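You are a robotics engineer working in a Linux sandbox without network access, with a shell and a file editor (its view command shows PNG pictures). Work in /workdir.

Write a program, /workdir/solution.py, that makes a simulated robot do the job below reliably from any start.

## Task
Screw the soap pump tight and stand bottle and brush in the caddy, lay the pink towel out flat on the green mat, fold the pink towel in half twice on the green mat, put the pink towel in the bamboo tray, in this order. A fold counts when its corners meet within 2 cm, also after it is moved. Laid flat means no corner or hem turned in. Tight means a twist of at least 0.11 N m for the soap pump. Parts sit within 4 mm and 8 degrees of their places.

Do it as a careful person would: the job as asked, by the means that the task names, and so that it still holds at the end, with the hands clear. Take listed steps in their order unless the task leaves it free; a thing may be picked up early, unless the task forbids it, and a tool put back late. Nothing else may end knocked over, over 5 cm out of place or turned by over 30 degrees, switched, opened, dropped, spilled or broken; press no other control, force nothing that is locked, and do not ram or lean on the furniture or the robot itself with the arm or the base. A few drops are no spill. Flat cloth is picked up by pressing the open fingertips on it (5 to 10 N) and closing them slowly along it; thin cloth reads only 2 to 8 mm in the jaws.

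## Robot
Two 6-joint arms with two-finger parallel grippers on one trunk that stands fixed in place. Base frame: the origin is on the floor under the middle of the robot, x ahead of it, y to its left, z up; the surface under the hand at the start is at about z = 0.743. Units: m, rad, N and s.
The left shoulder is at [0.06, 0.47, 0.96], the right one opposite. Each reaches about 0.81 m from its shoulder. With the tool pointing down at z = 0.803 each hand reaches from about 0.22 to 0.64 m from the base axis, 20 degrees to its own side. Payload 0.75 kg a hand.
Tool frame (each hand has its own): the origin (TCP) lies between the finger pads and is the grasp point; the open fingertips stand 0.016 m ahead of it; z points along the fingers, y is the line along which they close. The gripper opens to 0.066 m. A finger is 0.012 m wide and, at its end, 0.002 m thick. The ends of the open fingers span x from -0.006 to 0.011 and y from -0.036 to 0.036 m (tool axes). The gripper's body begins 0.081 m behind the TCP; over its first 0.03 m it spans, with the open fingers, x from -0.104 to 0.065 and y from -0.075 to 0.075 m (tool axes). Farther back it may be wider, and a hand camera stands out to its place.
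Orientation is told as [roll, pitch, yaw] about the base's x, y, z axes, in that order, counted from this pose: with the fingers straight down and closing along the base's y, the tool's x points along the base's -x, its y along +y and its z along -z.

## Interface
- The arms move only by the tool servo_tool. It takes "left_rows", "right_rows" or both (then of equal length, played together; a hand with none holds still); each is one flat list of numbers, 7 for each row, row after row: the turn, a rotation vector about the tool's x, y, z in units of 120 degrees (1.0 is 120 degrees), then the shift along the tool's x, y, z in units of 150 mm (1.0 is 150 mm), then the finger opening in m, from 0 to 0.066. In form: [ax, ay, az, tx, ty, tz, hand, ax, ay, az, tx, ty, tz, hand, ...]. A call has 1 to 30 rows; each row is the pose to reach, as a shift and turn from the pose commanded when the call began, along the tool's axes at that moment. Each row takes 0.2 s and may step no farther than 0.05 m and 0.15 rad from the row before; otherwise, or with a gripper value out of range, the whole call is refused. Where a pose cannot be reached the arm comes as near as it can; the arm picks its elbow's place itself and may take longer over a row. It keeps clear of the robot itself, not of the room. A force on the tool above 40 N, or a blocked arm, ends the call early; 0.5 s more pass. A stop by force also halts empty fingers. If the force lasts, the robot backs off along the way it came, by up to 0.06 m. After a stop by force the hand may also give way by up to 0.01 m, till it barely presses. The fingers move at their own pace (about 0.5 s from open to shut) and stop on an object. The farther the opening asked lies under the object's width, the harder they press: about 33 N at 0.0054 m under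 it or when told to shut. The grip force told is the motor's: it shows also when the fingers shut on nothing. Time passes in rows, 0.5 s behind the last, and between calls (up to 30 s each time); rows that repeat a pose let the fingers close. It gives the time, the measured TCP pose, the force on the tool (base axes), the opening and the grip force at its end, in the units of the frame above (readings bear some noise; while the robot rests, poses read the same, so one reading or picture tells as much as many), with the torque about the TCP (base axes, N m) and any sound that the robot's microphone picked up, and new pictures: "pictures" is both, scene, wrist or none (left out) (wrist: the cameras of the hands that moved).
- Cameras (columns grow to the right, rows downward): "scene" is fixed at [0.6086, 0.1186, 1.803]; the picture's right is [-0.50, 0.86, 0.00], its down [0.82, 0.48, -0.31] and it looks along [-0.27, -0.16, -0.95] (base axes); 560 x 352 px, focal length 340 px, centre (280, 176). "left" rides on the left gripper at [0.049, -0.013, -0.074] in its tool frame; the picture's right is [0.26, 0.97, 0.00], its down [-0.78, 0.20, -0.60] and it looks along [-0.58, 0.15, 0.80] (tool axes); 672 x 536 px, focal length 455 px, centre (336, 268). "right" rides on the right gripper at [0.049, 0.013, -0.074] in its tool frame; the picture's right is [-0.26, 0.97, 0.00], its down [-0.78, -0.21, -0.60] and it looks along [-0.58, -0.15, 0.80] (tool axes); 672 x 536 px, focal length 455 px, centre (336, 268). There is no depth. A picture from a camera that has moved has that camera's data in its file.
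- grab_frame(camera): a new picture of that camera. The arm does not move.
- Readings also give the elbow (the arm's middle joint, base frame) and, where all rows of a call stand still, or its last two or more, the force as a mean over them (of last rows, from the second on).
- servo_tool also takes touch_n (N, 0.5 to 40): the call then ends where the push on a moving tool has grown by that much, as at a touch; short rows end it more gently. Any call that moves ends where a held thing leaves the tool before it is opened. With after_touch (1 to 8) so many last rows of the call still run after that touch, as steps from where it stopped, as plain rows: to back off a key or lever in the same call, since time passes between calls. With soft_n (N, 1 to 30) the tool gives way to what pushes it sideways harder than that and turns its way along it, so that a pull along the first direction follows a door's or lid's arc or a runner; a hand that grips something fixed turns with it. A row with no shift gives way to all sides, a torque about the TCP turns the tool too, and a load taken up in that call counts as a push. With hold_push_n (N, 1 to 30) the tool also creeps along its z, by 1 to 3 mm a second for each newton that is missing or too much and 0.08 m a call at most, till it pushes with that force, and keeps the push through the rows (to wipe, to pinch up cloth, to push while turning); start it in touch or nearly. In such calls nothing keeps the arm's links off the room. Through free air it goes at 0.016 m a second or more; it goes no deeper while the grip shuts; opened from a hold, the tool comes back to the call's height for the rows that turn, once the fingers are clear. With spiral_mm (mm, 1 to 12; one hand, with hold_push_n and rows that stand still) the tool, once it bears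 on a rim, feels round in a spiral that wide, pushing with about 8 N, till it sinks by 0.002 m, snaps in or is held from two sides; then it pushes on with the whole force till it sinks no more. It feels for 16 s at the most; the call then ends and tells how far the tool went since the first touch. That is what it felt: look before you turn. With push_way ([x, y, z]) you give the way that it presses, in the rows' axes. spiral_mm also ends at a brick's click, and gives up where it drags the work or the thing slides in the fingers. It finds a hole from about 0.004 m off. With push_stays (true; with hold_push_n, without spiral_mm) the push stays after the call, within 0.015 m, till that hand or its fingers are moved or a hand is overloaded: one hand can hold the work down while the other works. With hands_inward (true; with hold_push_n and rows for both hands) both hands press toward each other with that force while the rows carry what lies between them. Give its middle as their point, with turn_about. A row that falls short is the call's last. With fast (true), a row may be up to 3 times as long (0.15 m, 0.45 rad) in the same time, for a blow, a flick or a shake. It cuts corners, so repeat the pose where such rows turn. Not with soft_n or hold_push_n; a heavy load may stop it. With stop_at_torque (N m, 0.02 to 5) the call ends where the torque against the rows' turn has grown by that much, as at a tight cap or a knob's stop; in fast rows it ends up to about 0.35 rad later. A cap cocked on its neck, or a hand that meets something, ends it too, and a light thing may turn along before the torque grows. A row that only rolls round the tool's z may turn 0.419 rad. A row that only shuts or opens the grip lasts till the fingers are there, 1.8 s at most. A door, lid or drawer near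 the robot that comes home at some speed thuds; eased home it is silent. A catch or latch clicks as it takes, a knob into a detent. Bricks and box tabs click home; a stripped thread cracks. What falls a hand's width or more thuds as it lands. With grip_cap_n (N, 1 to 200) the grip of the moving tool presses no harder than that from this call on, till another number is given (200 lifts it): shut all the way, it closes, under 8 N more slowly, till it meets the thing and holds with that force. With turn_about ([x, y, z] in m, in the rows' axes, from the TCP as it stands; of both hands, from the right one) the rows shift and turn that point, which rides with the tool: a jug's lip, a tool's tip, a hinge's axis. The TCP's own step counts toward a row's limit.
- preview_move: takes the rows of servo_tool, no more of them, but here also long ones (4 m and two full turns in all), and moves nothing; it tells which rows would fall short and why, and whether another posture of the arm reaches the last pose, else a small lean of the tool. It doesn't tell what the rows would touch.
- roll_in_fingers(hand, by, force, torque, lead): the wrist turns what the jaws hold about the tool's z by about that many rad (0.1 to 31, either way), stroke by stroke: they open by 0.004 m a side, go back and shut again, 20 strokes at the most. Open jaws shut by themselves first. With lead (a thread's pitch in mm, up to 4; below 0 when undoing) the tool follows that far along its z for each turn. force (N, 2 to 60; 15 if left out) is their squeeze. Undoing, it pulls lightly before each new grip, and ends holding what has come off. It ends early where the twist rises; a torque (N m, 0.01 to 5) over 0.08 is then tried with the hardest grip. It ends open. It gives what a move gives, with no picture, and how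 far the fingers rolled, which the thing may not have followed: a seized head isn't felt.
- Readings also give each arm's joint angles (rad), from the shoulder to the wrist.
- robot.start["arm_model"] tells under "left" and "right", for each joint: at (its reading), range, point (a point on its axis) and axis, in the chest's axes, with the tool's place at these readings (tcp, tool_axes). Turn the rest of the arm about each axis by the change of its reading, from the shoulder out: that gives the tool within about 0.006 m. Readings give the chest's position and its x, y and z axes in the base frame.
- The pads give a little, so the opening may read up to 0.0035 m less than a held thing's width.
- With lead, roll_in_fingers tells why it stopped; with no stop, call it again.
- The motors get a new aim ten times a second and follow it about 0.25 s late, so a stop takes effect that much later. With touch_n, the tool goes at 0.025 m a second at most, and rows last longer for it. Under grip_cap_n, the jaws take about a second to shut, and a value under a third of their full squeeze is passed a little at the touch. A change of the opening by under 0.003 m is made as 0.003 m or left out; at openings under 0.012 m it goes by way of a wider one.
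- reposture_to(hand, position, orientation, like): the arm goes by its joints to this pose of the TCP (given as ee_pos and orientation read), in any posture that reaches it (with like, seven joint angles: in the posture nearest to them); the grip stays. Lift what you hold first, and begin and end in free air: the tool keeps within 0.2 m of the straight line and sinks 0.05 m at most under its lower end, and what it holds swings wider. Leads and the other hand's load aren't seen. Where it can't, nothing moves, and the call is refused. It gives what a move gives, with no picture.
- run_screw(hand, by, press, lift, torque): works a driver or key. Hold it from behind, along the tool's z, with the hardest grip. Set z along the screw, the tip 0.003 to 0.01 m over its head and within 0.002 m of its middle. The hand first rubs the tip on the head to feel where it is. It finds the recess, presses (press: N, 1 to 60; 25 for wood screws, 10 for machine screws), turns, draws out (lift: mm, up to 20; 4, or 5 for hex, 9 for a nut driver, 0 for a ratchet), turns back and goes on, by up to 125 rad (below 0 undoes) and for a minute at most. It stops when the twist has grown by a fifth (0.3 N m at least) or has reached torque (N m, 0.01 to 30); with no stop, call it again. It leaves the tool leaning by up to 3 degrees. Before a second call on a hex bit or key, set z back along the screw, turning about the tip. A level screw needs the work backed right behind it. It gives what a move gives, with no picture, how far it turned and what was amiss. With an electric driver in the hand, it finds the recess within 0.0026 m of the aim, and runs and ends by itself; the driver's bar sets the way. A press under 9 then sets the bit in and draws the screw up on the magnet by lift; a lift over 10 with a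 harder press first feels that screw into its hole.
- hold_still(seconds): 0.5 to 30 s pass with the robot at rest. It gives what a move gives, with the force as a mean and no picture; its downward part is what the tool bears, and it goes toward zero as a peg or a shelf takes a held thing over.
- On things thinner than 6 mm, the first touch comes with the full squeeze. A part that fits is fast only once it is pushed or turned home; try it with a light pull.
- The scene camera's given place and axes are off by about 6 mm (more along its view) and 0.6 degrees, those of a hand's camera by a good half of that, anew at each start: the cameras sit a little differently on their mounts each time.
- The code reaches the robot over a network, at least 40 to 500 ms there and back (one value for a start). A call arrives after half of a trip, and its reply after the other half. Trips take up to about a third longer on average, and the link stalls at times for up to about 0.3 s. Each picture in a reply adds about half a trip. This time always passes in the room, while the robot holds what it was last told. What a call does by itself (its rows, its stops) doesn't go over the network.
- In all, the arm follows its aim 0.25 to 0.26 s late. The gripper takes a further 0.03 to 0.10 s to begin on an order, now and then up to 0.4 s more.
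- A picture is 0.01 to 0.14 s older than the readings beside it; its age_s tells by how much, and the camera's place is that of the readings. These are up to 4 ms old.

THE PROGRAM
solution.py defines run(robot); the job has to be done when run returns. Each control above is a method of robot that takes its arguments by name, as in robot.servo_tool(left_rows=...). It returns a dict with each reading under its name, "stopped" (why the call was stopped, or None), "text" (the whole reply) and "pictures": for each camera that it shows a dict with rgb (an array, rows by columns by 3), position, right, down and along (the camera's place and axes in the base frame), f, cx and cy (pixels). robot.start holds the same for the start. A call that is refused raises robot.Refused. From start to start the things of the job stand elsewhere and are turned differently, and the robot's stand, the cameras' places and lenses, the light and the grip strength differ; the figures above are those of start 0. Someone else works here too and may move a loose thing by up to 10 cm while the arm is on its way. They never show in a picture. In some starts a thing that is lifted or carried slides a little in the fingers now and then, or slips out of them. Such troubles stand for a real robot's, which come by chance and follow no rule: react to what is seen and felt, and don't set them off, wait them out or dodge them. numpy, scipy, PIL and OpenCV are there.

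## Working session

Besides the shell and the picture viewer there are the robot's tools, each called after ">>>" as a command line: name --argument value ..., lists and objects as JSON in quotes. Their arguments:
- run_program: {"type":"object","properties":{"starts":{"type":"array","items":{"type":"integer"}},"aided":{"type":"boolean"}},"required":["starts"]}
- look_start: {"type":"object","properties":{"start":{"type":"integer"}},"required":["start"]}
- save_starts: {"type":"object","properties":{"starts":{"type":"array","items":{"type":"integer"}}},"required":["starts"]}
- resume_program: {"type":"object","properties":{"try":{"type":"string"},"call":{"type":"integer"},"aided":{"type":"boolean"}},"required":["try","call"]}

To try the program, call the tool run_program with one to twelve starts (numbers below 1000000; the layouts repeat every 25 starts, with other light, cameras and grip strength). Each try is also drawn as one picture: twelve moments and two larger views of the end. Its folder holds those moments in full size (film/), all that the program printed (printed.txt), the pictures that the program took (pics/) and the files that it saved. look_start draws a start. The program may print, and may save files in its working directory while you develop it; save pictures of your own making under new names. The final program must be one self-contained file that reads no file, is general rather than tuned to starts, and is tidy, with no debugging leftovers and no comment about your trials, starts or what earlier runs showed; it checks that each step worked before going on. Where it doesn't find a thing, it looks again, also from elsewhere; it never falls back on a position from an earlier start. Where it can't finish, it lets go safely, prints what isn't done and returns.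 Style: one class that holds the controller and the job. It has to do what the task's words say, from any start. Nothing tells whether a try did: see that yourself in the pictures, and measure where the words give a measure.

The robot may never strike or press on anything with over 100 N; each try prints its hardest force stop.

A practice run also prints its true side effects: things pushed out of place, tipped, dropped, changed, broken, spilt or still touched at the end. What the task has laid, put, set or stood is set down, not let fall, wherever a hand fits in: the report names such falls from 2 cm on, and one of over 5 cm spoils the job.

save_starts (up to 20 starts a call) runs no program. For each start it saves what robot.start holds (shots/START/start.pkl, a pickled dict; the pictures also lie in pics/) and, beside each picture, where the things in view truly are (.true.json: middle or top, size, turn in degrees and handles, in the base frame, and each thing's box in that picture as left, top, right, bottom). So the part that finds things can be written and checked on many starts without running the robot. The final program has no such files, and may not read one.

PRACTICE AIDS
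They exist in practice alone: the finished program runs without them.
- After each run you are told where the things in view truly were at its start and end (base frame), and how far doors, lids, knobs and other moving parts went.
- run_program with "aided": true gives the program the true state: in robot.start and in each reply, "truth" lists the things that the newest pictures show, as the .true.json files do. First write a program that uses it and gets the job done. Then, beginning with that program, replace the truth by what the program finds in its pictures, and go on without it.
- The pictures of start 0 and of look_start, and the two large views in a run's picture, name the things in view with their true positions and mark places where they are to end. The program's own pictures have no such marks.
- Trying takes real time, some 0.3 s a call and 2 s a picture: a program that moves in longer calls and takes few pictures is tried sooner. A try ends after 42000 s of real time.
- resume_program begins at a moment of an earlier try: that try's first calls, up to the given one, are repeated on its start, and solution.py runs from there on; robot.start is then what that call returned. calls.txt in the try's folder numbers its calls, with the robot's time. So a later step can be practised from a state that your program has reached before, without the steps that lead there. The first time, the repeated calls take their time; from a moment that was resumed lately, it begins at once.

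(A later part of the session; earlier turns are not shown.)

```bash
cd /workdir/dev; cat src/p_towel.py
```

```text
    # ------------------------------------------------------------ holding cloth

    def fingertip(self, hand):
        position, axes = self.goal(hand)
        return position + axes @ FINGERTIP

    def spin(self, hand):
        """How far the hand is rolled against the plane of its arm."""
        arm = self.arm[hand]
        return -arm.goal[5] * arm.links.sense[5] - arm.goal[3] * arm.links.sense[3] * np.cos(arm.goal[4])

    def unleaned(self, hand):
        """The tool's axes as they are turned now, but with the fingers straight down."""
        axes = self.goal(hand)[1]
        return turn(turn_between(axes[:, 2], -UP)) @ axes

    def reaching(self, hand, tip, axes):
        """These tool axes, swung outward just enough for the fingertips to reach a point."""
        hinge = level(self.outward(hand, tip) - np.pi / 2)
        for lean in np.radians(np.arange(0, 120, 3)):
            leaned = turn(lean * hinge) @ axes
            if self.within_reach(hand, tip - leaned @ FINGERTIP, leaned):
                return leaned
        raise Failure(f"the {hand} hand cannot reach {np.round(tip, 3)}")

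    def pinch_axes(self, hand, tip, closing, freedom=0.0, roll=0.0):
        """A tool that closes about along a heading; roll lowers the finger that lies toward that heading."""
        out = self.outward(hand, tip)
        options = sorted(((lean, off, flip) for lean in np.radians(np.arange(-20, 53, 4)) for flip in (0, np.pi)
                          for off in np.linspace(-freedom, freedom, 7 if freedom else 1)),
                         key=lambda option: abs(option[0]) + 0.7 * abs(option[1]) + 0.1 * option[2])
        for margin, roll in ((0.025, roll), (0.012, roll), (0.003, roll), (0.003, roll / 2), (0.0, 0.0)):
            for lean, off, flip in options:
                yaw = out + wrap(closing + off - np.pi / 2 - out, np.pi)
                axes = turn(roll * level(closing + off + np.pi / 2)) @ tool_axes(yaw + flip, lean, yaw)
                if abs(wrap(yaw + flip - out)) < 2.2 and all(
                        self.has_room(tip + 0.012 * UP + shift * level(closing) - axes @ FINGERTIP, axes, 0.0, None, margin, hand)
                        for shift in (-0.012, 0.012)):
                    return axes
        raise Failure(f"the {hand} hand cannot reach {np.round(tip, 3)}")

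    def trace(self, tips, axes=None, step=0.03, **options):
        """Leads the fingertips of one or both hands through lists of points, in step with each other."""
        legs = {hand: [] for hand in tips}
        for hand, points in tips.items():
            joints = self.arm[hand].goal
            for point, frame in zip(points, axes[hand] if axes else [self.unleaned(hand)] * len(points)):
                frame = self.reaching(hand, point, frame)
                leg = np.array([joints] + self.line(hand, point - frame @ FINGERTIP, frame, step / 3, joints))
                legs[hand].append(leg)
                joints = leg[-1]
        counts = [round(max(max(1, (len(leg) - 1) * max(1 / 3, np.abs(np.diff(leg, axis=0)).max() / 0.28)) for leg in both))
                  for both in zip(*legs.values())]
        return self.follow({hand: [row for leg, count in zip(legs[hand], counts) for row in resampled(leg, count)]
                            for hand in tips}, **options)

    def carry_cloth(self, tips, axes=None, step=0.04):
        stopped = self.trace(tips, axes, step)
        if not all(self.holds_cloth(hand) for hand in tips):
            raise Failure("the towel slipped from the fingers")
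        if stopped:
            raise Failure("the towel could not be moved")

    def come_over(self, grips):
        """Brings open hands through free air to above their grips."""
        paths = {}
        for hand, grip in grips.items():
            top = at_height(grip.middles[0], SAFE_Z)
            frame = self.reaching(hand, top, grip.axes)
            paths[hand] = self.arc(hand, self.solve(hand, top - frame @ FINGERTIP, frame))
        self.follow(paths, dict.fromkeys(grips, OPEN))
        for hand in grips:
            if not self.arm[hand].sure:
                self.resync(hand)

    def rise(self, *hands):
        self.trace({hand: [at_height(self.fingertip(hand), max(SAFE_Z, self.fingertip(hand)[2]))] for hand in hands}, step=0.045)

    def slide_fingers(self, middles, opening, **options):
        """Moves the fingers steadily to an opening while their middle goes through points, one for each row."""
        paths, openings = {}, {}
        for hand, points in middles.items():
            arm, axes = self.arm[hand], self.reaching(hand, points[-1], self.goal(hand)[1])
            paths[hand] = [self.line(hand, point - axes @ FINGERTIP, axes)[-1] for point in [*points, points[-1], points[-1]]]
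            openings[hand] = np.r_[np.linspace(arm.opening, opening, len(points) + 1)[1:], opening, opening]
        return self.follow(paths, openings, free=False, **options)

    def press(self, tips, axes, firm):
        """Lowers the fingertips toward points until they press on something. Returns how much higher they aim then."""
        give = {hand: firm * PRESS * np.clip((norm((tip - self.arm[hand].links.shoulder)[:2]) / 0.52) ** 2, 0.65, 1.2)
                for hand, tip in tips.items()}
        rise = {hand: -give[hand] for hand in tips}
        for _ in range(4):
            stopped = self.trace({hand: [tip + rise[hand] * UP] for hand, tip in tips.items()},
                                 {hand: [frame] for hand, frame in axes.items()}, 0.008, free=False)
            if stopped:
                return {hand: self.fingertip(hand)[2] - tip[2] - give[hand] for hand, tip in tips.items()}
            errors = {hand: self.pose(hand)[0][2] - self.goal(hand)[0][2] - give[hand] for hand in tips}
            self.say("press", mm(list(errors.values())), "rise", mm(list(rise.values())), [mm(self.pose(hand)[0] - self.goal(hand)[0]).tolist() for hand in tips])
            rise = {hand: rise[hand] + errors[hand] for hand in tips}
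            if all(errors[hand] > -0.35 * give[hand] for hand in tips):
                break
        return rise

    def shut(self, hands, rows):
        """Closes the fingers steadily while the arms stand still."""
        tracks = {hand: np.c_[np.tile(self.arm[hand].command, (rows + 3, 1)),
                              np.r_[np.linspace(self.arm[hand].opening, 0, rows + 1), 0, 0]] for hand in hands}
        for hand in hands:
            self.arm[hand].opening = 0.0
        self.play(tracks, grip_cap_n=200)

    def pinch(self, grips):
        """Presses the open fingertips on the cloth, closes them along it, and lifts them a little."""
        axes = {hand: grip.axes for hand, grip in grips.items()}
        span = max(grip.span for grip in grips.values())
        self.trace({hand: grip.middles[0] + np.outer([0.04, 0.015], UP) for hand, grip in grips.items()},
                   {hand: [axes[hand]] * 2 for hand in grips}, openings=dict.fromkeys(grips, span))
        rise = self.press({hand: grip.middles[0] for hand, grip in grips.items()}, axes, max(grip.firm for grip in grips.values()))
        sweeps = any(len(grip.middles) > 2 for grip in grips.values())
        stopped = self.slide_fingers({hand: grip.middles[1:] + rise[hand] * UP for hand, grip in grips.items()},
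                                     0.0 if sweeps else span, grip_cap_n=200)
        if stopped or not sweeps:
            self.shut(grips, 3 if sweeps else 9)
        for hand, grip in grips.items():
            grip.drift = at_height(placed(self.pose(hand), FINGERTIP) - grip.middles[-1], 0)
        self.say("drift", [mm(placed(self.pose(h), FINGERTIP) - g.middles[-1]).tolist() for h, g in grips.items()]); self.mark("shut")
        self.trace({hand: [self.fingertip(hand) + grip.lift] for hand, grip in grips.items()},
                   {hand: [axes[hand]] for hand in grips}, 0.015, free=False)
        for hand in grips:
            if not self.arm[hand].sure:
                self.resync(hand)
        self.say("width", [float(mm(self.width(hand))) for hand in grips]); self.mark("lifted")
        return all(self.holds_cloth(hand) for hand in grips)

    def put_back(self, grips):
        """Undoes a pinch: presses the held cloth down, and lets its edge fall flat while the inner finger pins it."""
        self.follow({hand: [self.arm[hand].goal] for hand in grips})
        self.mark("over")
        firm, stroke = self.release
        rise = dict.fromkeys(grips, 0.006)
        if firm:
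            rise = self.press({hand: grip.middles[-1] for hand, grip in grips.items()},
                              {hand: grip.axes for hand, grip in grips.items()}, firm)
        self.mark("pinned")
        self.slide_fingers({hand: grip.middles[-2::-1] + rise[hand] * UP for hand, grip in grips.items()},
                           max(grip.span for grip in grips.values()))
        self.mark("opened")
        self.rise(*grips)

    def top_grip(self, hand, point, closing, freedom, layers):
        """A grip in which both fingers gather the cloth between them."""
        axes = self.pinch_axes(hand, at_height(point, MAT_Z), closing, freedom)
        point = at_height(point, MAT_Z + layers * LAYER + 0.005 * abs(axes[2, 0]))
        return SimpleNamespace(middles=np.array([point, point]), axes=axes, span=0.054, lift=0.03 * UP, firm=1.0)

    def edge_grip(self, hand, edge, outward, span=0.058, roll=0.06, height=0.0055, freedom=0.0, firm=1.0):
        """A grip in which one finger holds the cloth down to a height while the other sweeps its edge up against it."""
        edge = at_height(edge, MAT_Z)
        axes = self.pinch_axes(hand, edge - 0.035 * outward, heading(outward), freedom, roll)
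        across = axes[:, 1] * np.sign(axes[:, 1] @ outward)
        inner = at_height(edge + 0.009 * unit(at_height(across, 0)) - span * across, MAT_Z + 0.005 * abs(axes[2, 0]))
        middles = [inner + opening / 2 * across + max(height, -opening * across[2]) * UP for opening in np.linspace(span, 0, 11)]
        return SimpleNamespace(middles=np.array(middles), axes=axes, span=span, lift=0.03 * (UP - outward), firm=firm)

    def holds_cloth(self, hand):
        return 0.0001 < self.width(hand) < 0.03

    def lay_down(self, ends, way, drop, axes=None):
        """Lifts the held cloth, which hangs down by a drop, and lays it down behind the hands as they go one way to their ends."""
        axes = axes or {hand: self.unleaned(hand) for hand in ends}
        starts = {hand: at_height(end - (drop + 0.055) * way, MAT_Z + drop + 0.02) for hand, end in ends.items()}
        self.carry_cloth({hand: [at_height(self.fingertip(hand), start[2] + 0.03), start + 0.035 * UP, start]
                          for hand, start in starts.items()}, {hand: [self.unleaned(hand), axes[hand], axes[hand]] for hand in ends})
        self.tw()
        self.carry_cloth({hand: [starts[hand] + 0.07 * way - 0.04 * UP, end - 0.03 * way + 0.02 * UP, end]
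                          for hand, end in ends.items()}, {hand: [axes[hand]] * 3 for hand in ends}, 0.025)
        self.tw()

    def release_cloth(self, ways, opening, stroke=0.0):
        """Opens the hands so that the finger on one side moves away and the other follows by a stroke, and lifts them."""
        across = {hand: at_height(self.goal(hand)[1][:, 1], 0) for hand in ways}
        shifts = np.linspace(0, opening / 2 + stroke, 6)[1:, None]
        self.slide_fingers({hand: self.fingertip(hand) + shifts * np.sign(across[hand] @ way) * across[hand]
                            for hand, way in ways.items()}, opening)
        self.rise(*ways)

    def viewpoint(self, hand, target, distance, slant, bearing=None):
        """The tool's pose from which its camera looks at a target, as steeply as the arm allows."""
        camera = self.arm[hand].camera
        bearing = self.outward(hand, target) if bearing is None else bearing
        for slant in np.arange(slant, 1.7, 0.05):
            ahead, axes = tool_axes(bearing, slant)[:, 2], tool_axes(bearing, slant - 0.62)
            axes = turn(turn_between(axes @ camera.axes[:, 2], ahead)) @ axes
            position = target - distance * ahead - axes @ camera.position
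            if self.within_reach(hand, position, axes):
                return position, axes
        raise Failure(f"the {hand} hand cannot look at {np.round(target, 3)}")

    def watch(self, hand, target, distance, slant=0.4, bearing=None):
        self.travel(hand, *self.viewpoint(hand, target, distance, slant, bearing), OPEN)
        return self.look(hand)

    def inspect(self, spots):
        """For each hand, a picture of its spot from straight above."""
        self.follow({hand: self.arc(hand, self.solve(hand, *self.viewpoint(hand, at_height(spot, MAT_Z), 0.3, 0.0, 0.0)))
                     for hand, spot in spots.items()}, dict.fromkeys(spots, OPEN))
        return {hand: self.look(hand) for hand in spots}

    def on_mat(self, x, y, z=0.0):
        return at_height(self.mat, MAT_Z) + about_z(self.mat[2]) @ [x, y, z]

    def survey(self, layers=1):
        """The towel as the scene camera shows it with the arms out of the way."""
        self.park(*HANDS)
        self.scene = self.look("scene")
        sheet = sheet_of(cloth_map([self.scene], MAT_Z + LAYER * (layers + 1) / 4)[0])
        self.say("sheet", mm(sheet.middle), mm(sheet.size), "area %.3f" % (sheet.area / TOWEL.prod()), np.round([corner_angle(sheet, c) for c in sheet.corners], 2), [has_open_edge(sheet, s) for s in (-1, 1)], lies_flat(sheet)); self.tw()
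        return sheet

    # ------------------------------------------------------------ spreading the towel

    def grab_heap(self, sheet):
        """Takes the towel by the tip that sticks out most, or else anywhere. Returns the hand that holds it."""
        middle = sheet.points.mean(0)
        hand = "left" if middle[1] > 0.05 else "right"
        for attempt in range(4):
            cloth = cloth_map([self.watch(hand, middle, 0.42)], MAT_Z + 0.008)[0]
            if attempt == 0:
                points = GRID[cloth]
                far = points[np.argmax(norm(points - points.mean(0)))]
                tip, inward = cloth_tip(cloth, unit(far - points.mean(0)), far)
                place = tip + 0.028 * inward, heading(inward) + np.pi / 2, 0.6
            else:
                depth = cv2.distanceTransform(cloth.astype(np.uint8), cv2.DIST_L2, 5) * CELL
                points = GRID[depth > min(0.01 + 0.015 * attempt, 0.8 * depth.max())]
                point = points[np.argmin(norm(points - [0.4, 0.2 * SIDE[hand], 0]))]
                place = point, self.outward(hand, point) + np.pi / 2, 0.4
            self.say("heap", attempt, mm(place[0]))
            try:
                grip = self.top_grip(hand, *place, 1 + (attempt > 0))
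            except Failure:
                continue
            if self.pinch({hand: grip}):
                return hand
        raise Failure("the towel could not be picked up")

    def take_lowest_corner(self, holder, taker, bite):
        """Lifts the towel clear by one hand, and the other takes its lowest corner from below. Returns how far down that hung."""
        side = SIDE[holder]
        top = np.array([0.38, 0.1 * side, 1.45])
        self.carry_cloth({holder: [at_height(top, 1.08), top]}, step=0.045)
        plumb = self.fingertip(holder), UP
        for aside in (0.0, -0.5, 0.4):
            first = lowest_ray(self.watch(taker, top - 0.46 * UP, 0.38, 1.5, 1.65 * side))
            tip = meeting_point([first, plumb], [1, 0.01])
            axes = tool_axes(self.outward(taker, tip) + aside * side, np.pi / 2)
            self.swing(taker, tip - 0.03 * UP - 0.16 * axes[:, 2], axes)
            tip = meeting_point([first, plumb, lowest_ray(self.look(taker))], [1, 0.01, 3])
            self.move(taker, tip - 0.015 * UP - 0.075 * axes[:, 2], step=0.025)
            view = self.look(taker)
            tip = meeting_point([first, plumb, lowest_ray(view)], [1, 0.01, 3])
            aim = hanging_middle(view, tip, axes[:, 2], bite) + 0.004 * axes[:, 2] - PAD_X * axes[:, 0]
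            self.say("tip", mm(tip), mm(aim - tip)); self.tw()
            path = self.line(taker, aim - 0.015 * UP, step=0.025)
            self.follow({taker: path + path[-1:] + self.line(taker, aim + bite * UP, step=0.014, start=path[-1])})
            self.look(taker)
            self.set_fingers(taker, 0.0, 4, grip_cap_n=200)
            self.say("length", int(1000 * norm(tip - plumb[0])), "width", mm(self.width(taker))); self.tw()
            if self.holds_cloth(taker):
                return norm(tip - plumb[0])
            self.move(taker, tip - 0.13 * axes[:, 2], opening=OPEN)
        raise Failure("the towel's corner could not be taken")

    def side_by_side(self, holder):
        """Brings the hands from one over the other to the same height, the fingers down."""
        ends, paths = {}, {}
        self.carry_cloth({holder: [self.fingertip(holder) + [0, 0.04 * SIDE[holder], -0.09]]})
        for hand in HANDS:
            tip = np.array([0.36, 0.15 * SIDE[hand], 1.1])
            axes = self.reaching(hand, tip, self.unleaned(hand))
            ends[hand] = self.solve(hand, tip - axes @ FINGERTIP, axes)
        count = max(len(self.arc(hand, ends[hand])) for hand in HANDS)
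        stopped = self.follow({hand: resampled(np.array([self.arm[hand].goal, ends[hand]]), count) for hand in HANDS})
        if stopped or not all(self.holds_cloth(hand) for hand in HANDS):
            raise Failure("the towel slipped from the fingers")

    def take_diagonal(self, sheet):
        """Passes the towel from hand to hand until they hold opposite corners. Returns the span that makes it taut."""
        hand, span = self.grab_heap(sheet), 0.465
        for enough, bite in ((0.49, 0.024), (0.455, 0.024), (0.45, 0.024), (1.0, 0.06), (1.0, 0.024), (0.45, 0.024), (0.43, 0.024)):
            other = HANDS[hand == "left"]
            length = self.take_lowest_corner(hand, other, bite)
            self.side_by_side(hand)
            if length > enough:
                return span
            self.set_fingers(hand, OPEN)
            hand, span = other, 0.487
        raise Failure("the towel's corners were not found")

    def lay_out(self, side, span, height, drop, axes=None):
        """Lays the towel on the mat by the corners of a long edge, which ends on the near (-1) or far (1) side."""
        ahead = np.clip(0.4 - self.mat[0], -0.02, 0.02) + side * (drop - TOWEL[0] / 2)
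        self.lay_down({hand: self.on_mat(ahead, SIDE[hand] * span / 2 - 0.01, height) for hand in HANDS},
                      side * level(self.mat[2]), drop, axes)
        self.release_cloth({hand: np.array([side, 0.5 * SIDE[hand], 0]) for hand in HANDS}, 0.04, 0.02)

    def shake_out(self, sheet):
        """Finds opposite corners, lays the towel down by them, and changes one for a corner of a long edge."""
        span, middle = self.take_diagonal(sheet), self.mat[1] - 0.03
        self.lay_down({hand: np.array([0.51, middle + SIDE[hand] * span / 2, MAT_Z + 0.02]) for hand in HANDS}, level(0), 0.25)
        hand, tip = top_flap(self.look("scene"), middle)
        self.release_cloth({hand: level(SIDE[hand] * np.pi / 2)}, 0.05)
        for _ in range(3):
            view = self.watch(hand, at_height(tip, MAT_Z), 0.33)
            tip, inward = cloth_tip(cloth_map([view], MAT_Z + 0.005)[0], level(SIDE[hand] * np.radians(160)), tip)
            self.say("flap", hand, mm(tip), inward)
            if self.pinch({hand: self.edge_grip(hand, tip + 0.006 * inward, -inward, 0.054, freedom=0.6)}):
                return self.lay_out(-1, 0.39, 0.016, 0.278)
        raise Failure("the towel's corner could not be picked up")

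    def lift_edge(self, corners, side):
        """Takes a long edge by its two corners. Returns the way along it."""
        along = unit(corners["left"] - corners["right"])
        grips = {hand: self.edge_grip(hand, corners[hand] - SIDE[hand] * INSET * along, side * np.cross(along, UP))
                 for hand in HANDS}
        self.come_over(grips)
        if not self.pinch(grips):
            self.trace({hand: [grip.middles[-1] + 0.008 * UP] for hand, grip in grips.items()})
            self.release_cloth(dict.fromkeys(HANDS, side * np.cross(along, UP)), 0.04, 0.03)
            raise Failure("the towel's corners could not be picked up")
        self.tw()
        return along

    def lay_again(self, sheet, side):
        """Lifts the towel by the two free corners of a long edge, so that whatever is turned in falls open."""
        along = self.lift_edge({hand: sheet.corners[side, SIDE[hand]] for hand in HANDS}, side)
        span = min(norm(self.fingertip("left") - self.fingertip("right")) + 0.02, TOWEL[1] + 0.008 - 2 * INSET)
        swing = about_z(self.mat[2] + np.pi / 2 - heading(along))
        self.lay_out(side, span, 0.012, 0.255, {hand: swing @ self.unleaned(hand) for hand in HANDS})

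    def spread_towel(self):
        """Returns the towel once it lies flat on the mat."""
        side = 1
        for _ in range(6):
            sheet = self.survey()
            if lies_flat(sheet) and np.all(np.abs(sheet.points - self.on_mat(0, 0))[:, :2] < MAT_HALF + 0.004):
                return sheet
            sides = [one for one in (side, -side) if has_open_edge(sheet, one)]
            if sides:
                self.lay_again(sheet, sides[0])
            else:
                self.shake_out(sheet)
            side = -sides[0] if sides else 1
        raise Failure("the towel does not come to lie flat")

    def drop_towel(self):
        """After a step has failed: lowers what the hands still hold onto the mat, and lets go."""
        holding = [hand for hand in HANDS if self.arm[hand].opening == 0]
        for hand in HANDS:
            if hand not in holding:
                self.set_fingers(hand, OPEN)
                self.rise(hand)
                self.park(hand)
        if holding:
            self.rise(*holding)
            apart = (len(holding) - 1) * 0.13
            self.trace({hand: [self.on_mat(0, SIDE[hand] * (apart or 0.08), height) for height in (0.3, 0.05)] for hand in holding})
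            self.release_cloth({hand: SIDE[hand] * level(np.pi / 2) for hand in holding}, OPEN)

    # ------------------------------------------------------------ folding the towel

    def shift_top(self, grips, shifts, outward, peel):
        """Takes upper layers by their hem, peels them back, and lays them down again a little way off."""
        self.come_over(grips)
        self.pinch(grips)
        for hand, grip in grips.items():
            grip.middles = grip.middles + grip.drift + shifts[hand]
        self.trace({hand: [grip.middles[-1] - back * outward + up * UP for back, up in (peel, (0.015, 0.022), (0.0, 0.008))]
                    for hand, grip in grips.items()}, {hand: [grip.axes] * 3 for hand, grip in grips.items()}, 0.02)
        self.put_back(grips)

    def match_corners(self, bases, ways, aims, layers):
        """Shifts the flap of a fold until its corners lie so far inside those under them. Returns the latter."""
        bases = {hand: at_height(base, MAT_Z + 0.75 * layers * LAYER) for hand, base in bases.items()}
        spots = dict(bases)
        for attempt in range(6):
            tops, shifts = {}, {}
            for hand, view in self.inspect(spots).items():
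                tops[hand], outer = stack_corner(view, bases[hand] - 0.01 * ways[hand][0], ways[hand])
                seen, known = ways[hand] @ (outer - tops[hand]), ways[hand] @ (bases[hand] - tops[hand])
                gap = np.where(seen > layers * LAYER / 2, seen, np.minimum(known, seen))
                bases[hand], shifts[hand] = tops[hand] + gap @ ways[hand], (gap - aims[hand]) @ ways[hand]
                self.say("gap", hand, view.n, "seen", mm(seen), "known", mm(known), "gap", mm(gap))
            if self.lab(attempt, tops, bases, shifts, ways, aims, layers):
                return bases
            span, roll, inset, firm, peel = self.how
            grips = {hand: self.edge_grip(hand, tops[hand] + np.array([0.001 * layers - 0.004, -inset]) @ ways[hand], ways[hand][0],
                                          span, roll, layers * LAYER - 0.0005, firm=firm) for hand in tops}
            self.shift_top(grips, shifts, ways["right"][0], peel)
        raise Failure("the towel's corners do not meet")

    def fold_long(self, sheet):
        """Carries the far corners over onto the near ones. Returns those."""
        first = self.lift_edge({hand: sheet.corners[1, SIDE[hand]] for hand in HANDS}, 1)
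        along = unit(sheet.corners[-1, 1] - sheet.corners[-1, -1])
        across, paths = np.cross(along, UP), {}
        bases = {hand: sheet.corners[-1, SIDE[hand]] + 0.004 * (across + SIDE[hand] * along) for hand in HANDS}
        for hand in HANDS:
            start, end = self.fingertip(hand), bases[hand] - SIDE[hand] * (INSET + 0.004) * along + 0.06 * across
            paths[hand] = [at_height(start + share * (end - start), MAT_Z + height)
                           for share, height in ((0.3, 0.085), (0.55, 0.095), (0.8, 0.06), (0.95, 0.028), (1, 0.018))]
        swing = about_z(heading(along) - heading(first))
        self.carry_cloth(paths, {hand: [swing @ self.unleaned(hand)] * 5 for hand in HANDS}, 0.02)
        self.mark("rough")
        self.release_cloth(dict.fromkeys(HANDS, -across), 0.05)
        return self.match_corners(bases, {hand: np.array([-across, SIDE[hand] * along]) for hand in HANDS},
                                  {"left": [0.0, 0.011], "right": [0.0, -0.002]}, 2)

    def fold_across(self, corners):
        """Carries the left end of the doubled towel over onto its right end. Returns the corner where all four meet."""
        along = unit(corners["left"] - corners["right"])
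        across = np.cross(along, UP)
        grips = {"left": self.edge_grip("left", corners["left"] + 0.05 * across - 0.002 * along, along, 0.058, 0.17, 0.0115)}
        self.park("right")
        self.come_over(grips)
        if not self.pinch(grips):
            raise Failure("the towel could not be picked up")
        axes = self.unleaned("left")
        apex = np.array([self.fingertip("left")[0], 0.235, MAT_Z + 0.22])
        self.carry_cloth({"left": [at_height(self.fingertip("left"), MAT_Z + 0.14), apex, apex - 0.06 * along - 0.02 * UP]},
                         {"left": [axes] * 3}, 0.025)
        base = sheet_of(cloth_map([self.look("scene")], MAT_Z + LAYER)[0] & (GRID[..., 1] < 0.06))
        ways, axes = -base.axes.T[[1, 0]], about_z(heading(base.axes[:, 1]) - heading(along)) @ axes
        corner = base.corners[-1, -1] + 0.003 * ways.sum(0)
        self.say("base", mm(corner), mm(base.size)); self.mark("apex")
        end = at_height(corner - np.array([0.062, 0.056]) @ ways, MAT_Z + 0.03)
        self.carry_cloth({"left": [end - 0.03 * ways[0] + 0.025 * UP, end]}, {"left": [axes] * 2}, 0.02)
        self.mark("rough")
        self.release_cloth({"left": ways[0]}, 0.055)
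        self.park("left")
        return self.match_corners({"right": corner}, {"right": ways}, {"right": [0.004, 0.0]}, 4)["right"]

    def move_stack(self, sheet, middle, way):
        """Takes the folded towel next to its four corners, and lays it round a point with its open end facing one way."""
        ways, corner = -sheet.axes.T[[1, 0]], sheet.corners[-1, -1]
        roll, height, firm, inset, share = self.how
        corner = stack_corner(self.inspect({"right": corner})["right"], corner + 3 * LAYER * UP, ways)[1]
        grip = self.edge_grip("right", corner - np.array([0.003, inset]) @ ways, ways[0], OPEN, roll, height, firm=firm)
        self.say("corner", mm(corner), mm(grip.middles[-1])); self.mark("before")
        self.come_over({"right": grip})
        if not self.pinch({"right": grip}):
            raise Failure("the towel could not be picked up")
        self.look("right")
        here, swing = grip.middles[-1], about_z(heading(way) - heading(ways[0]))
        pull = unit(share * unit(at_height(here - sheet.middle, 0)) + (1 - share) * ways[0])
        self.carry_cloth({"right": [at_height(here - back * pull, MAT_Z + rise) for back, rise in ((0.12, 0.16), (0.16, 0.27))]},
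                         {"right": [grip.axes] * 2}, 0.025)
        self.mark("hanging")
        grip.axes, grip.middles, pull = swing @ grip.axes, middle + (grip.middles - sheet.middle) @ swing.T, swing @ pull
        grip.middles[:, 2] = np.maximum(grip.middles[:, 2] + 0.003, middle[2] + 4 * LAYER)
        self.carry_cloth({"right": [grip.middles[-1] - back * pull + up * UP
                                    for back, up in ((0.2, 0.245), (0.195, 0.18), (0.035, 0.04), (0.0, 0.012))]},
                         {"right": [grip.axes] * 4}, 0.025)
        self.put_back({"right": grip})

    def stow(self, sheet):
        if not (self.notice(self.look("scene"), TRAY)
                or self.notice(self.watch("right", self.on_mat(0, -0.39), 0.45, 0.1, 0.0), TRAY)):
            raise Failure("the tray was not found")
        floor, frame = self.things[TRAY.name]
        way = frame[:, 0] * np.sign(frame[0, 0])
        self.move_stack(sheet, floor + 0.006 * UP - 0.006 * way, way)
```

```bash
cd /workdir/dev; cat src/a_head.py src/c_cloth.py
```

```text
"""Screws the pump on the soap bottle, fills the caddy, then spreads, folds and stows the towel."""
from types import SimpleNamespace

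import cv2
import numpy as np
from scipy.ndimage import binary_fill_holes, gaussian_filter, gaussian_filter1d, map_coordinates
from scipy.optimize import least_squares
from scipy.spatial.transform import Rotation

HANDS = ("left", "right")
SIDE = {"left": 1.0, "right": -1.0}
UP = np.array([0.0, 0.0, 1.0])
DOWNWARD = np.diag([-1.0, 1.0, -1.0])
OPEN = 0.066
TIP = 0.0165                # fingertips ahead of the TCP
PAD_X = 0.0025              # middle of the pads along the tool's x
TABLE_Z, MAT_Z = 0.740, 0.743
MAT_HALF = np.array([0.185, 0.26])
TOWEL = np.array([0.297, 0.435])
LAYER = 0.006               # thickness of the towel
INSET = 0.018               # of a grip from the corner of the towel
FINGERTIP = np.array([0.0035, 0.0, TIP])
PRESS = 0.005               # aiming this far under a surface presses it with about 7 N
SAFE_Z = 0.94               # above everything on the table
PLATFORM_X, PLATFORM_Z = 0.175, 0.84
BASE_RADIUS = 0.1           # kept free round each shoulder
CELL = 0.002                # of the map of the table
GRID = np.stack(np.meshgrid(np.arange(0.17, 0.87, CELL), np.arange(-0.64, 0.46, CELL), 0.0, indexing="ij"), -1)[:, :, 0]

# Straight edges of a finger as the hand's camera sees them (tool axes, y counted from the pad).
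FINGER_EDGES = np.array([[[-1.25, 0.0, 16.5], [-21.7, 5.67, -40.0]],
                         [[-1.25, 0.0, 16.5], [2.8, 0.0, 16.7]],
                         [[8.42, 2.24, 16.9], [16.0, 17.8, -20.0]]]) / 1000
# Joint angles from which a hand's camera sees several edges of the mat.
SURVEY_POSTURES = np.array([[1.0, -0.3, 2.3, 0.0, 0.5, 2.0], [0.3, 0.6, 0.8, 0.9, 1.6, 1.5],
                            [1.1, -0.3, 2.3, -0.8, 1.0, 0.0], [0.0, 0.5, 1.4, 0.6, 1.9, -1.1],
                            [0.1, -0.7, 2.5, 0.5, 0.7, -2.6]])
PARK_POSTURE = np.array([-0.5, -0.45, 1.95, 0.0, 1.55, 0.0])
# Spots on the mat that suit the arms' reach: for the bottle, and for the pump lying and standing.
BOTTLE_SPOT, LYING_SPOT, STANDING_SPOT = np.array([[0.31, 0.03, MAT_Z], [0.33, 0.195, MAT_Z], [0.45, 0.11, MAT_Z]])


class Failure(Exception):
    """A step of the job could not be done."""


# ---------------------------------------------------------------- geometry

def turn(vector):
    return cv2.Rodrigues(np.asarray(vector, float))[0]


def turn_of(matrix):
    return Rotation.from_matrix(matrix).as_rotvec()


def turn_between(first, second):
    axis = np.cross(first, second)
    return unit(axis) * np.arctan2(norm(axis), first @ second)


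def resampled(rows, count):
    """So many rows in even steps along these, without the first."""
    times = np.linspace(0, len(rows) - 1, count + 1)[1:]
    return np.array([np.interp(times, np.arange(len(rows)), column) for column in rows.T]).T


def about_z(angle):
    c, s = np.cos(angle), np.sin(angle)
    return np.array([[c, -s, 0], [s, c, 0], [0, 0, 1]])


def about_y(angle):
    c, s = np.cos(angle), np.sin(angle)
    return np.array([[c, 0, s], [0, 1, 0], [-s, 0, c]])


def norm(vector):
    return np.linalg.norm(vector, axis=-1)


def unit(vector):
    return vector / (norm(vector)[..., None] + 1e-12)


def wrap(angle, period=2 * np.pi):
    return (angle + period / 2) % period - period / 2


def heading(vector):
    return np.arctan2(vector[1], vector[0])


def level(angle):
    return np.array([np.cos(angle), np.sin(angle), 0.0])


def at_height(point, z):
    return np.array([point[0], point[1], z])


def tool_axes(yaw, lean=0.0, toward=None):
    """Fingers down and turned by yaw, then swung by lean toward a heading (default: the yaw)."""
    toward = yaw if toward is None else toward
    return turn(lean * level(toward - np.pi / 2)) @ about_z(yaw) @ DOWNWARD


def arm_links(model, chest):
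    """Link lengths and joint senses of an arm, from the robot's own description."""
    points, axes, angles = np.array(model["point"]), np.array(model["axis"]), np.array(model["at"])
    upper, fore, hand = points[3] - points[1], points[5] - points[3], model["tcp"] - points[5]
    sense = np.sign([axes[0, 2], 1, 1, axes[4] @ fore, 1, axes[6] @ hand])
    bend = np.arctan2(upper @ level(angles[0] * sense[0]), upper[2]) - angles[1]
    return SimpleNamespace(shoulder=points[1] + chest, upper=norm(upper), bend=bend, fore=norm(fore),
                           hand=norm(hand), sense=sense, limits=np.delete(model["range"], 2, 0))


def arm_points(links, joints):
    """Elbow, wrist, TCP and tool axes at these joint angles."""
    a = joints * links.sense
    waist = about_z(a[0])
    elbow = links.shoulder + links.upper * (waist @ about_y(a[1] + links.bend))[:, 2]
    forearm = waist @ about_y(a[1] + a[2])
    wrist = elbow + links.fore * forearm[:, 2]
    axes = forearm @ about_z(a[3]) @ about_y(a[4]) @ about_z(a[5])
    return elbow, wrist, wrist + links.hand * axes[:, 2], axes


def forward(links, joints):
    return arm_points(links, joints)[2:]


def inverse(links, position, axes, near, margin=0.0):
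    """The joint angles nearest to `near` that give this pose; None where there are none."""
    reach = position - links.hand * axes[:, 2] - links.shoulder
    radius, span = np.hypot(reach[0], reach[1]), norm(reach)
    cosine = (links.upper ** 2 + span ** 2 - links.fore ** 2) / (2 * links.upper * span)
    if abs(cosine) > 1:
        return None
    upper = np.arctan2(radius, reach[2]) - np.arccos(cosine)
    fore = np.arctan2(radius - links.upper * np.sin(upper), reach[2] - links.upper * np.cos(upper))
    rest = (about_z(heading(reach)) @ about_y(fore)).T @ axes
    options = []
    for flip in (1, -1):
        roll = np.arctan2(flip * rest[1, 2], flip * rest[0, 2])
        pitch = flip * np.arccos(np.clip(rest[2, 2], -1, 1))
        spin = heading(((about_z(roll) @ about_y(pitch)).T @ rest)[:, 0])
        joints = links.sense * [heading(reach), upper - links.bend, fore - upper + links.bend, roll, pitch, spin]
        if np.all(joints > links.limits[:, 0] + margin) and np.all(joints < links.limits[:, 1] - margin):
            options.append(joints)
    return min(options, key=lambda joints: norm(joints - near), default=None)


def sag_and_friction(links, joints):
    """How far each soft joint hangs from its command, and half the width of its friction band."""
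    elbow, wrist, tcp, _ = arm_points(links, joints)
    out = level(joints[0] * links.sense[0])
    r_elbow, r_wrist, r_tcp = ((point - links.shoulder) @ out for point in (elbow, wrist, tcp))
    on_shoulder = 7.6 * r_elbow + 7.6 * r_wrist + 3.9 * r_tcp
    on_elbow = 7.6 * (r_wrist - r_elbow) + 3.9 * (r_tcp - r_elbow)
    sag = np.array([0, 3.4 * on_shoulder, 1.5 * on_elbow, 0, 0, 0])
    band = np.array([3, 3 + 2.2 * abs(on_shoulder), 5 + 2 * abs(on_elbow), 4, 6, 4])
    return sag / 1000, band / 1000


# ---------------------------------------------------------------- pictures

def project(view, points):
    local = (points - view.position) @ view.axes
    return local[..., :2] / np.maximum(local[..., 2:], 1e-3) * view.f + view.centre


def rays(view, pixels):
    flat = (np.asarray(pixels, float) - view.centre) / view.f
    return np.concatenate([flat, np.ones(flat.shape[:-1] + (1,))], -1) @ view.axes.T


def on_plane(view, pixels, z):
    ray = rays(view, pixels)
    return view.position + ray * ((z - view.position[2]) / np.minimum(ray[..., 2:], -1e-3))


def shifted(view, change):
    """The view with its camera moved and turned by a small change (base axes)."""
    return SimpleNamespace(**{**vars(view), "position": view.position + change[:3],
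                              "axes": turn(change[3:6]) @ view.axes})


def sample(image, pixels):
    where = [pixels[..., 1], pixels[..., 0]]
    if image.ndim == 2:
        return map_coordinates(image, where, order=1, mode="nearest")
    return np.stack([map_coordinates(plane, where, order=1, mode="nearest") for plane in np.moveaxis(image, 2, 0)], -1)


def within(image, pixels, border=2):
    return np.all((pixels >= border) & (pixels <= np.array(image.shape[1::-1]) - 1 - border), axis=-1)


def colours(rgb, white=1.0, blur=0.8):
    """Brightness, redness and blueness (both as logarithms against green) of a picture."""
    image = (cv2.GaussianBlur(rgb.astype(np.float32), (0, 0), blur) + 2) / np.float32(white)
    return image[..., 1], np.log(image[..., 0] / image[..., 1]), np.log(image[..., 2] / image[..., 1])


def opened(mask, size):
    return cv2.morphologyEx(mask.astype(np.uint8), cv2.MORPH_OPEN, np.ones((size, size), np.uint8))


def blobs(mask, least):
    """The connected parts of a mask with at least so many pixels, the largest first."""
    count, labels, stats, _ = cv2.connectedComponentsWithStats(mask.astype(np.uint8))
    order = sorted(range(1, count), key=lambda k: -stats[k, cv2.CC_STAT_AREA])
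    return [labels == k for k in order if stats[k, cv2.CC_STAT_AREA] >= least]


def outline(mask):
    contours = cv2.findContours(mask.astype(np.uint8), cv2.RETR_EXTERNAL, cv2.CHAIN_APPROX_NONE)[0]
    return max(contours, key=len)[:, 0].astype(float)


def peak_places(profiles):
    """For each row, where its highest value lies, to a fraction of a sample."""
    best = np.clip(np.argmax(profiles, 1), 1, profiles.shape[1] - 2)
    before, top, after = (profiles[np.arange(len(best)), best + k] for k in (-1, 0, 1))
    return best + np.clip(0.5 * (before - after) / np.minimum(before - 2 * top + after, -1e-9), -1, 1)


def green_mask(rgb):
    bright, red, blue = colours(rgb, blur=1.0)
    return opened((red + blue < -0.28) & (red < -0.08) & (red > -0.55) & (blue < -0.04) & (bright > 28), 5)


def mat_border(rgb, reach):
    """Pixels on the border between the green mat and the table, and the table's colour there."""
    image = cv2.GaussianBlur(rgb.astype(np.float32), (0, 0), 1.0) + 2
    steps = np.linspace(-reach, reach, 21)
    pixels, table = [np.zeros((0, 2))], [np.zeros((0, 3))]
    for part in blobs(green_mask(rgb), 1500):
        border = gaussian_filter1d(outline(part), 3, axis=0, mode="wrap")
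        normal = unit(np.roll(border, -3, 0) - np.roll(border, 3, 0))[::5, ::-1] * [-1, 1]
        lines = border[::5, None] + normal[:, None] * steps[:, None]
        seen = sample(image, lines)
        inner, outer = seen[:, :3, 0].mean(1), seen[:, -4:].mean(1)
        good = within(rgb, lines).all(1) & (outer[:, 0] > 1.6 * inner) & (outer.max(1) < 1.3 * outer.min(1))
        place = (peak_places(np.gradient(seen[..., 0], axis=1)) - 10) * reach / 10
        pixels.append((border[::5] + normal * place[:, None])[good])
        table.append(outer[good])
    return np.vstack(pixels), np.vstack(table)


def mat_corners(mat):
    flat = np.array([[-1, -1], [1, -1], [1, 1], [-1, 1]]) * MAT_HALF @ about_z(mat[2])[:2, :2].T + mat[:2]
    return np.c_[flat, np.full(4, MAT_Z)]


def border_misfit(view, pixels, mat):
    """Distance in pixels from each border pixel to the nearest edge of the mat."""
    corners = mat_corners(mat) - view.position
    planes = np.cross(corners, np.roll(corners, -1, 0))
    misfit = rays(view, pixels) @ (planes / norm((planes @ view.axes)[:, :2])[:, None]).T * view.f
    return misfit[np.arange(len(misfit)), np.argmin(np.abs(misfit), 1)]


def finger_edges(opening):
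    edges = FINGER_EDGES + [0, opening / 2, 0]
    return np.vstack([edges, edges * [1, -1, 1]])


def fit_mount(camera, image):
    """Corrects a hand camera's place in the tool frame from the open fingers' outline in a picture."""
    edges, change = finger_edges(OPEN), np.zeros(6)
    which = np.repeat(np.arange(6), [40, 8, 40] * 2)
    along = np.concatenate([np.linspace(0.1, 1, 40), np.linspace(0.3, 1.6, 8), np.linspace(0.1, 1, 40)] * 2)
    points = edges[which, 0] + (edges[which, 1] - edges[which, 0]) * along[:, None]
    inside = np.array([[0.004, sign * (OPEN / 2 + 0.003), -0.005] for sign in np.repeat([1, -1], 3)])

    def lines(view):
        ends = project(view, edges)
        normal = unit(ends[:, 1] - ends[:, 0])[:, ::-1] * [-1, 1]
        return ends[:, 0], normal * np.sign(np.sum((ends[:, 0] - project(view, inside)) * normal, 1))[:, None]

    for reach in (50, 20, 6, 3):
        view = shifted(camera, change)
        steps = np.arange(-reach, reach + 0.1, 0.5)
        start, normal = project(view, points), lines(view)[1][which]
        across = start[:, None] + normal[:, None] * steps[:, None]
        seen = sample(image, across)
        rise = np.gradient(np.log(seen + 10) if reach > 6 else seen, axis=1)
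        good = within(image, start, 8) & (seen[:, -1] > 1.3 * seen.min(1))
        found = start + normal * (peak_places(rise) * 0.5 - reach)[:, None]

        def misfit(x):
            origin, outward = lines(shifted(camera, x))
            distance = np.sum((found - origin[which]) * outward[which], 1)
            return np.r_[distance[good], x / ([0.006] * 3 + [0.008] * 3)]

        change = least_squares(misfit, change, loss="soft_l1" if reach > 6 else "cauchy",
                               f_scale=max(reach / 20, 0.5), x_scale=0.002).x
    return shifted(camera, change)



# ---------------------------------------------------------------- the towel in pictures

def finger_mask(view):
    """The part of a hand camera's picture that its own fingers hide."""
    mask = np.zeros(view.rgb.shape[:2], np.uint8)
    if view.name != "scene":
        for edges in finger_edges(view.opening).reshape(2, 3, 2, 3):
            ends = project(view.mount, edges)
            far = ends[:, 0] + 2000 * unit(ends[:, 1] - ends[:, 0])
            cv2.fillConvexPoly(mask, cv2.convexHull(np.int32([ends[0, 0], ends[2, 0], far[0], far[2]])), 1)
    return cv2.dilate(mask, np.ones((13, 13), np.uint8)) > 0


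def pink_mask(view):
    bright, red, blue = colours(view.rgb, view.white)
    pink = (red > 0.12) & (red + blue > 0.14) & (blue > -0.12) & (bright * np.expm1(red) > 0.05)
    return (opened(pink, 3) > 0) & ~finger_mask(view)


def cloth_map(views, z):
    """Two maps of the table: where the towel is, and where it surely is not. Later views overrule earlier ones."""
    cloth, bare = np.zeros((2,) + GRID.shape[:2], bool)
    for view in views:
        pixels = project(view, GRID + z * UP)
        pink = pink_mask(view)
        bright = colours(view.rgb, view.white)[0]
        clear = ((green_mask(view.rgb) > 0) | (bright > 0.5)) & ~finger_mask(view)
        known = cv2.morphologyEx((clear | pink).astype(np.uint8), cv2.MORPH_CLOSE, np.ones((7, 7), np.uint8))
        known = within(pink, pixels) & (sample(known.astype(np.float32), pixels) > 0.99)
        pink = sample(pink.astype(np.float32), pixels) > 0.5
        cloth, bare = np.where(known, pink, cloth), np.where(known, ~pink, bare)
    parts = blobs(cloth, 150)
    if not parts:
        raise Failure("the towel is not in view")
    return binary_fill_holes(parts[0]), bare


def cloth_tip(cloth, direction, near=None):
    """The point of the cloth that lies farthest in a direction, and the way from it into the cloth."""
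    points = GRID[cloth]
    if near is not None:
        points = points[norm(points[:, :2] - near[:2]) < 0.06]
    if len(points) < 50:
        raise Failure("the towel's corner is not in view")
    for _ in range(2):
        tip = points[np.argsort(points @ direction)[-3:]].mean(0)
        direction = unit(tip - points[norm(points - tip) < 0.035].mean(0))
        points = points[norm(points - tip) < 0.05]
    return tip, -direction


def edge_strength(view, start, direction, z):
    """How clearly an edge runs across the cloth from a point, about in a direction."""
    image = np.log(cv2.GaussianBlur(view.rgb.sum(2, dtype=np.float32), (0, 0), 0.6) + 10)
    inside = cv2.erode(pink_mask(view).astype(np.uint8), np.ones((5, 5), np.uint8)).astype(np.float32)
    best = 0.0
    for angle in heading(direction) + np.radians(np.arange(-14, 15, 2)):
        pixels = project(view, at_height(start, z) + np.arange(0.015, 0.06, 0.002)[:, None, None] * level(angle)
                         + np.arange(-0.006, 0.0061, 0.002)[:, None] * level(angle + np.pi / 2))
        weight = sample(inside, pixels).min(1)
        best = max(best, np.ptp(np.diff(sample(image, pixels), axis=1).T @ weight / (weight.sum() + 3)))
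    return best


def top_flap(view, middle):
    """Of a towel laid down by two opposite corners: the side on which the upper flap's tip lies, and that tip.

    The upper flap's edge runs on across the lower one from the notch between the two tips."""
    cloth = cloth_map([view], MAT_Z + LAYER)[0]
    tips = {hand: cloth_tip(cloth & (SIDE[hand] * (GRID[..., 1] - middle) > 0), level(np.pi - 0.35 * SIDE[hand]))[0]
            for hand in HANDS}
    rim = GRID[tuple(np.int32(outline(cloth)).T[::-1])]
    span = tips["left"] - tips["right"]
    share, depth = (rim - tips["right"]) @ span / (span @ span), (rim - tips["right"]) @ np.cross(unit(span), UP)
    notch = rim[np.argmax(np.where((share > 0.2) & (share < 0.8) & (depth < 0.11), depth, -1))]
    hand = max(HANDS, key=lambda hand: edge_strength(view, notch, notch - tips[hand], MAT_Z + LAYER))
    return hand, tips[hand]


def sheet_of(cloth):
    """The smallest rectangle round the cloth: its pose and size, and the cloth's own corners in it."""
    points = GRID[cloth] + MAT_Z * UP
    axes = about_z(wrap(np.radians(cv2.minAreaRect(np.float32(points[:, :2]))[2]), np.pi / 2))
    local = points @ axes
    low, high = np.percentile(local, [0.5, 99.5], axis=0)
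    corners = {(i, k): points[np.argsort(local @ [i, k, 0])[-3:]].mean(0) for i in (-1, 1) for k in (-1, 1)}
    return SimpleNamespace(middle=axes @ (low + high) / 2, axes=axes, size=(high - low)[:2] / 0.99 + CELL,
                           corners=corners, points=points, area=len(points) * CELL ** 2)


def corner_angle(sheet, corner):
    """The angle between the cloth's two edges at a corner."""
    distance = norm(sheet.points - sheet.corners[corner])
    return np.sum((distance > 0.04) & (distance < 0.08)) * CELL ** 2 / ((0.08 ** 2 - 0.04 ** 2) / 2)


def has_open_edge(sheet, side):
    """Whether a whole long edge with two free corners lies on the near (-1) or far (1) side."""
    length = norm(sheet.corners[side, 1] - sheet.corners[side, -1])
    return abs(length - TOWEL[1] + 0.015) < 0.035 and all(1.25 < corner_angle(sheet, (side, k)) < 2.0 for k in (-1, 1))


def lies_flat(sheet):
    """Whether the cloth shows the towel's full size, with four sharp corners."""
    gaps = [norm(corner - sheet.middle - sheet.axes @ [i * TOWEL[0] / 2, k * TOWEL[1] / 2, 0])
            for (i, k), corner in sheet.corners.items()]
    return sheet.area > 0.975 * TOWEL.prod() and max(gaps) < 0.016


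def stack_corner(view, guess, ways):
    """Near a guess, between hems that face two ways: the corner of the top layer, and that of all layers together.

    Seen from the top layer outward, its hem is the first place where the picture darkens sharply."""
    steps = np.arange(-0.08, 0.06, 0.0005)
    pixels = project(view, guess + steps[:, None, None] * ways[0] + steps[:, None] * ways[1])
    shade = np.log(sample(view.rgb.sum(2, dtype=np.float32), pixels) + 10)
    bare = sample(pink_mask(view).astype(np.float32), pixels) < 0.5
    if bare[40:70, 40:70].mean() > 0.3 or bare[-30:, -30:].mean() < 0.7:
        raise Failure("the towel's corner is not where it should be")
    hems = []
    for shade, bare in ((shade.T, bare.T), (shade, bare)):
        fall = np.maximum(-gaussian_filter(shade, (3, 1.3), order=(0, 1)), 0)
        sharp = fall - (np.roll(fall, 5, 1) + np.roll(fall, -5, 1)) / 2 > 0.016
        last = np.argmax(bare & (steps > -0.05), 1)
        hems.append(steps[[np.minimum(np.argmax((sharp | bare) & (steps > -0.05), 1) + 2, last), last]])
    corners = np.full((2, 2), -0.025)
    for k in (0, 1) * 3:
        along = steps - corners[0, 1 - k]
        for layer, band in enumerate((np.abs(along + 0.015) < 0.01, np.abs(along + 0.024) < 0.012)):
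            places, reach = hems[k][layer, band], along[band]
            half = len(places) // 2
            slant = np.median((places[-half:] - places[:half]) / (reach[-half:] - reach[:half]))
            corners[layer, k] = np.clip(np.median(places - np.clip(slant, -0.2, 0.2) * reach), -0.04, 0.055)
    return guess + corners[0] @ ways, guess + corners.max(0) @ ways


def lowest_ray(view):
    """The line of sight to the lowest point of the hanging towel."""
    parts = blobs(pink_mask(view), 500)
    if not parts:
        raise Failure("the towel slipped from the fingers")
    ray = unit(rays(view, outline(parts[0])))
    return view.position, unit(ray[np.argsort(ray[:, 2])[:8]].mean(0))


def hanging_middle(view, tip, way, height):
    """The hanging towel's tip, shifted across a way of approach toward the middle of the cloth within a height over it."""
    ray = rays(view, np.argwhere(pink_mask(view))[::7, ::-1])
    offsets = view.position + ray * ((tip - view.position) @ way / (ray @ way))[:, None] - tip
    across = np.cross(way, UP)
    aside = np.r_[0, offsets[(offsets[:, 2] < height) & (norm(offsets) < 0.07)] @ across]
    return tip + np.clip(aside.mean(), -0.016, 0.016) * across


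def meeting_point(lines, weights):
    """The point nearest to several lines, each given as (origin, direction)."""
    across = [weight * (np.eye(3) - np.outer(way, way)) for (_, way), weight in zip(lines, weights)]
    return np.linalg.solve(sum(across), sum(matrix @ origin for matrix, (origin, _) in zip(across, lines)))
```

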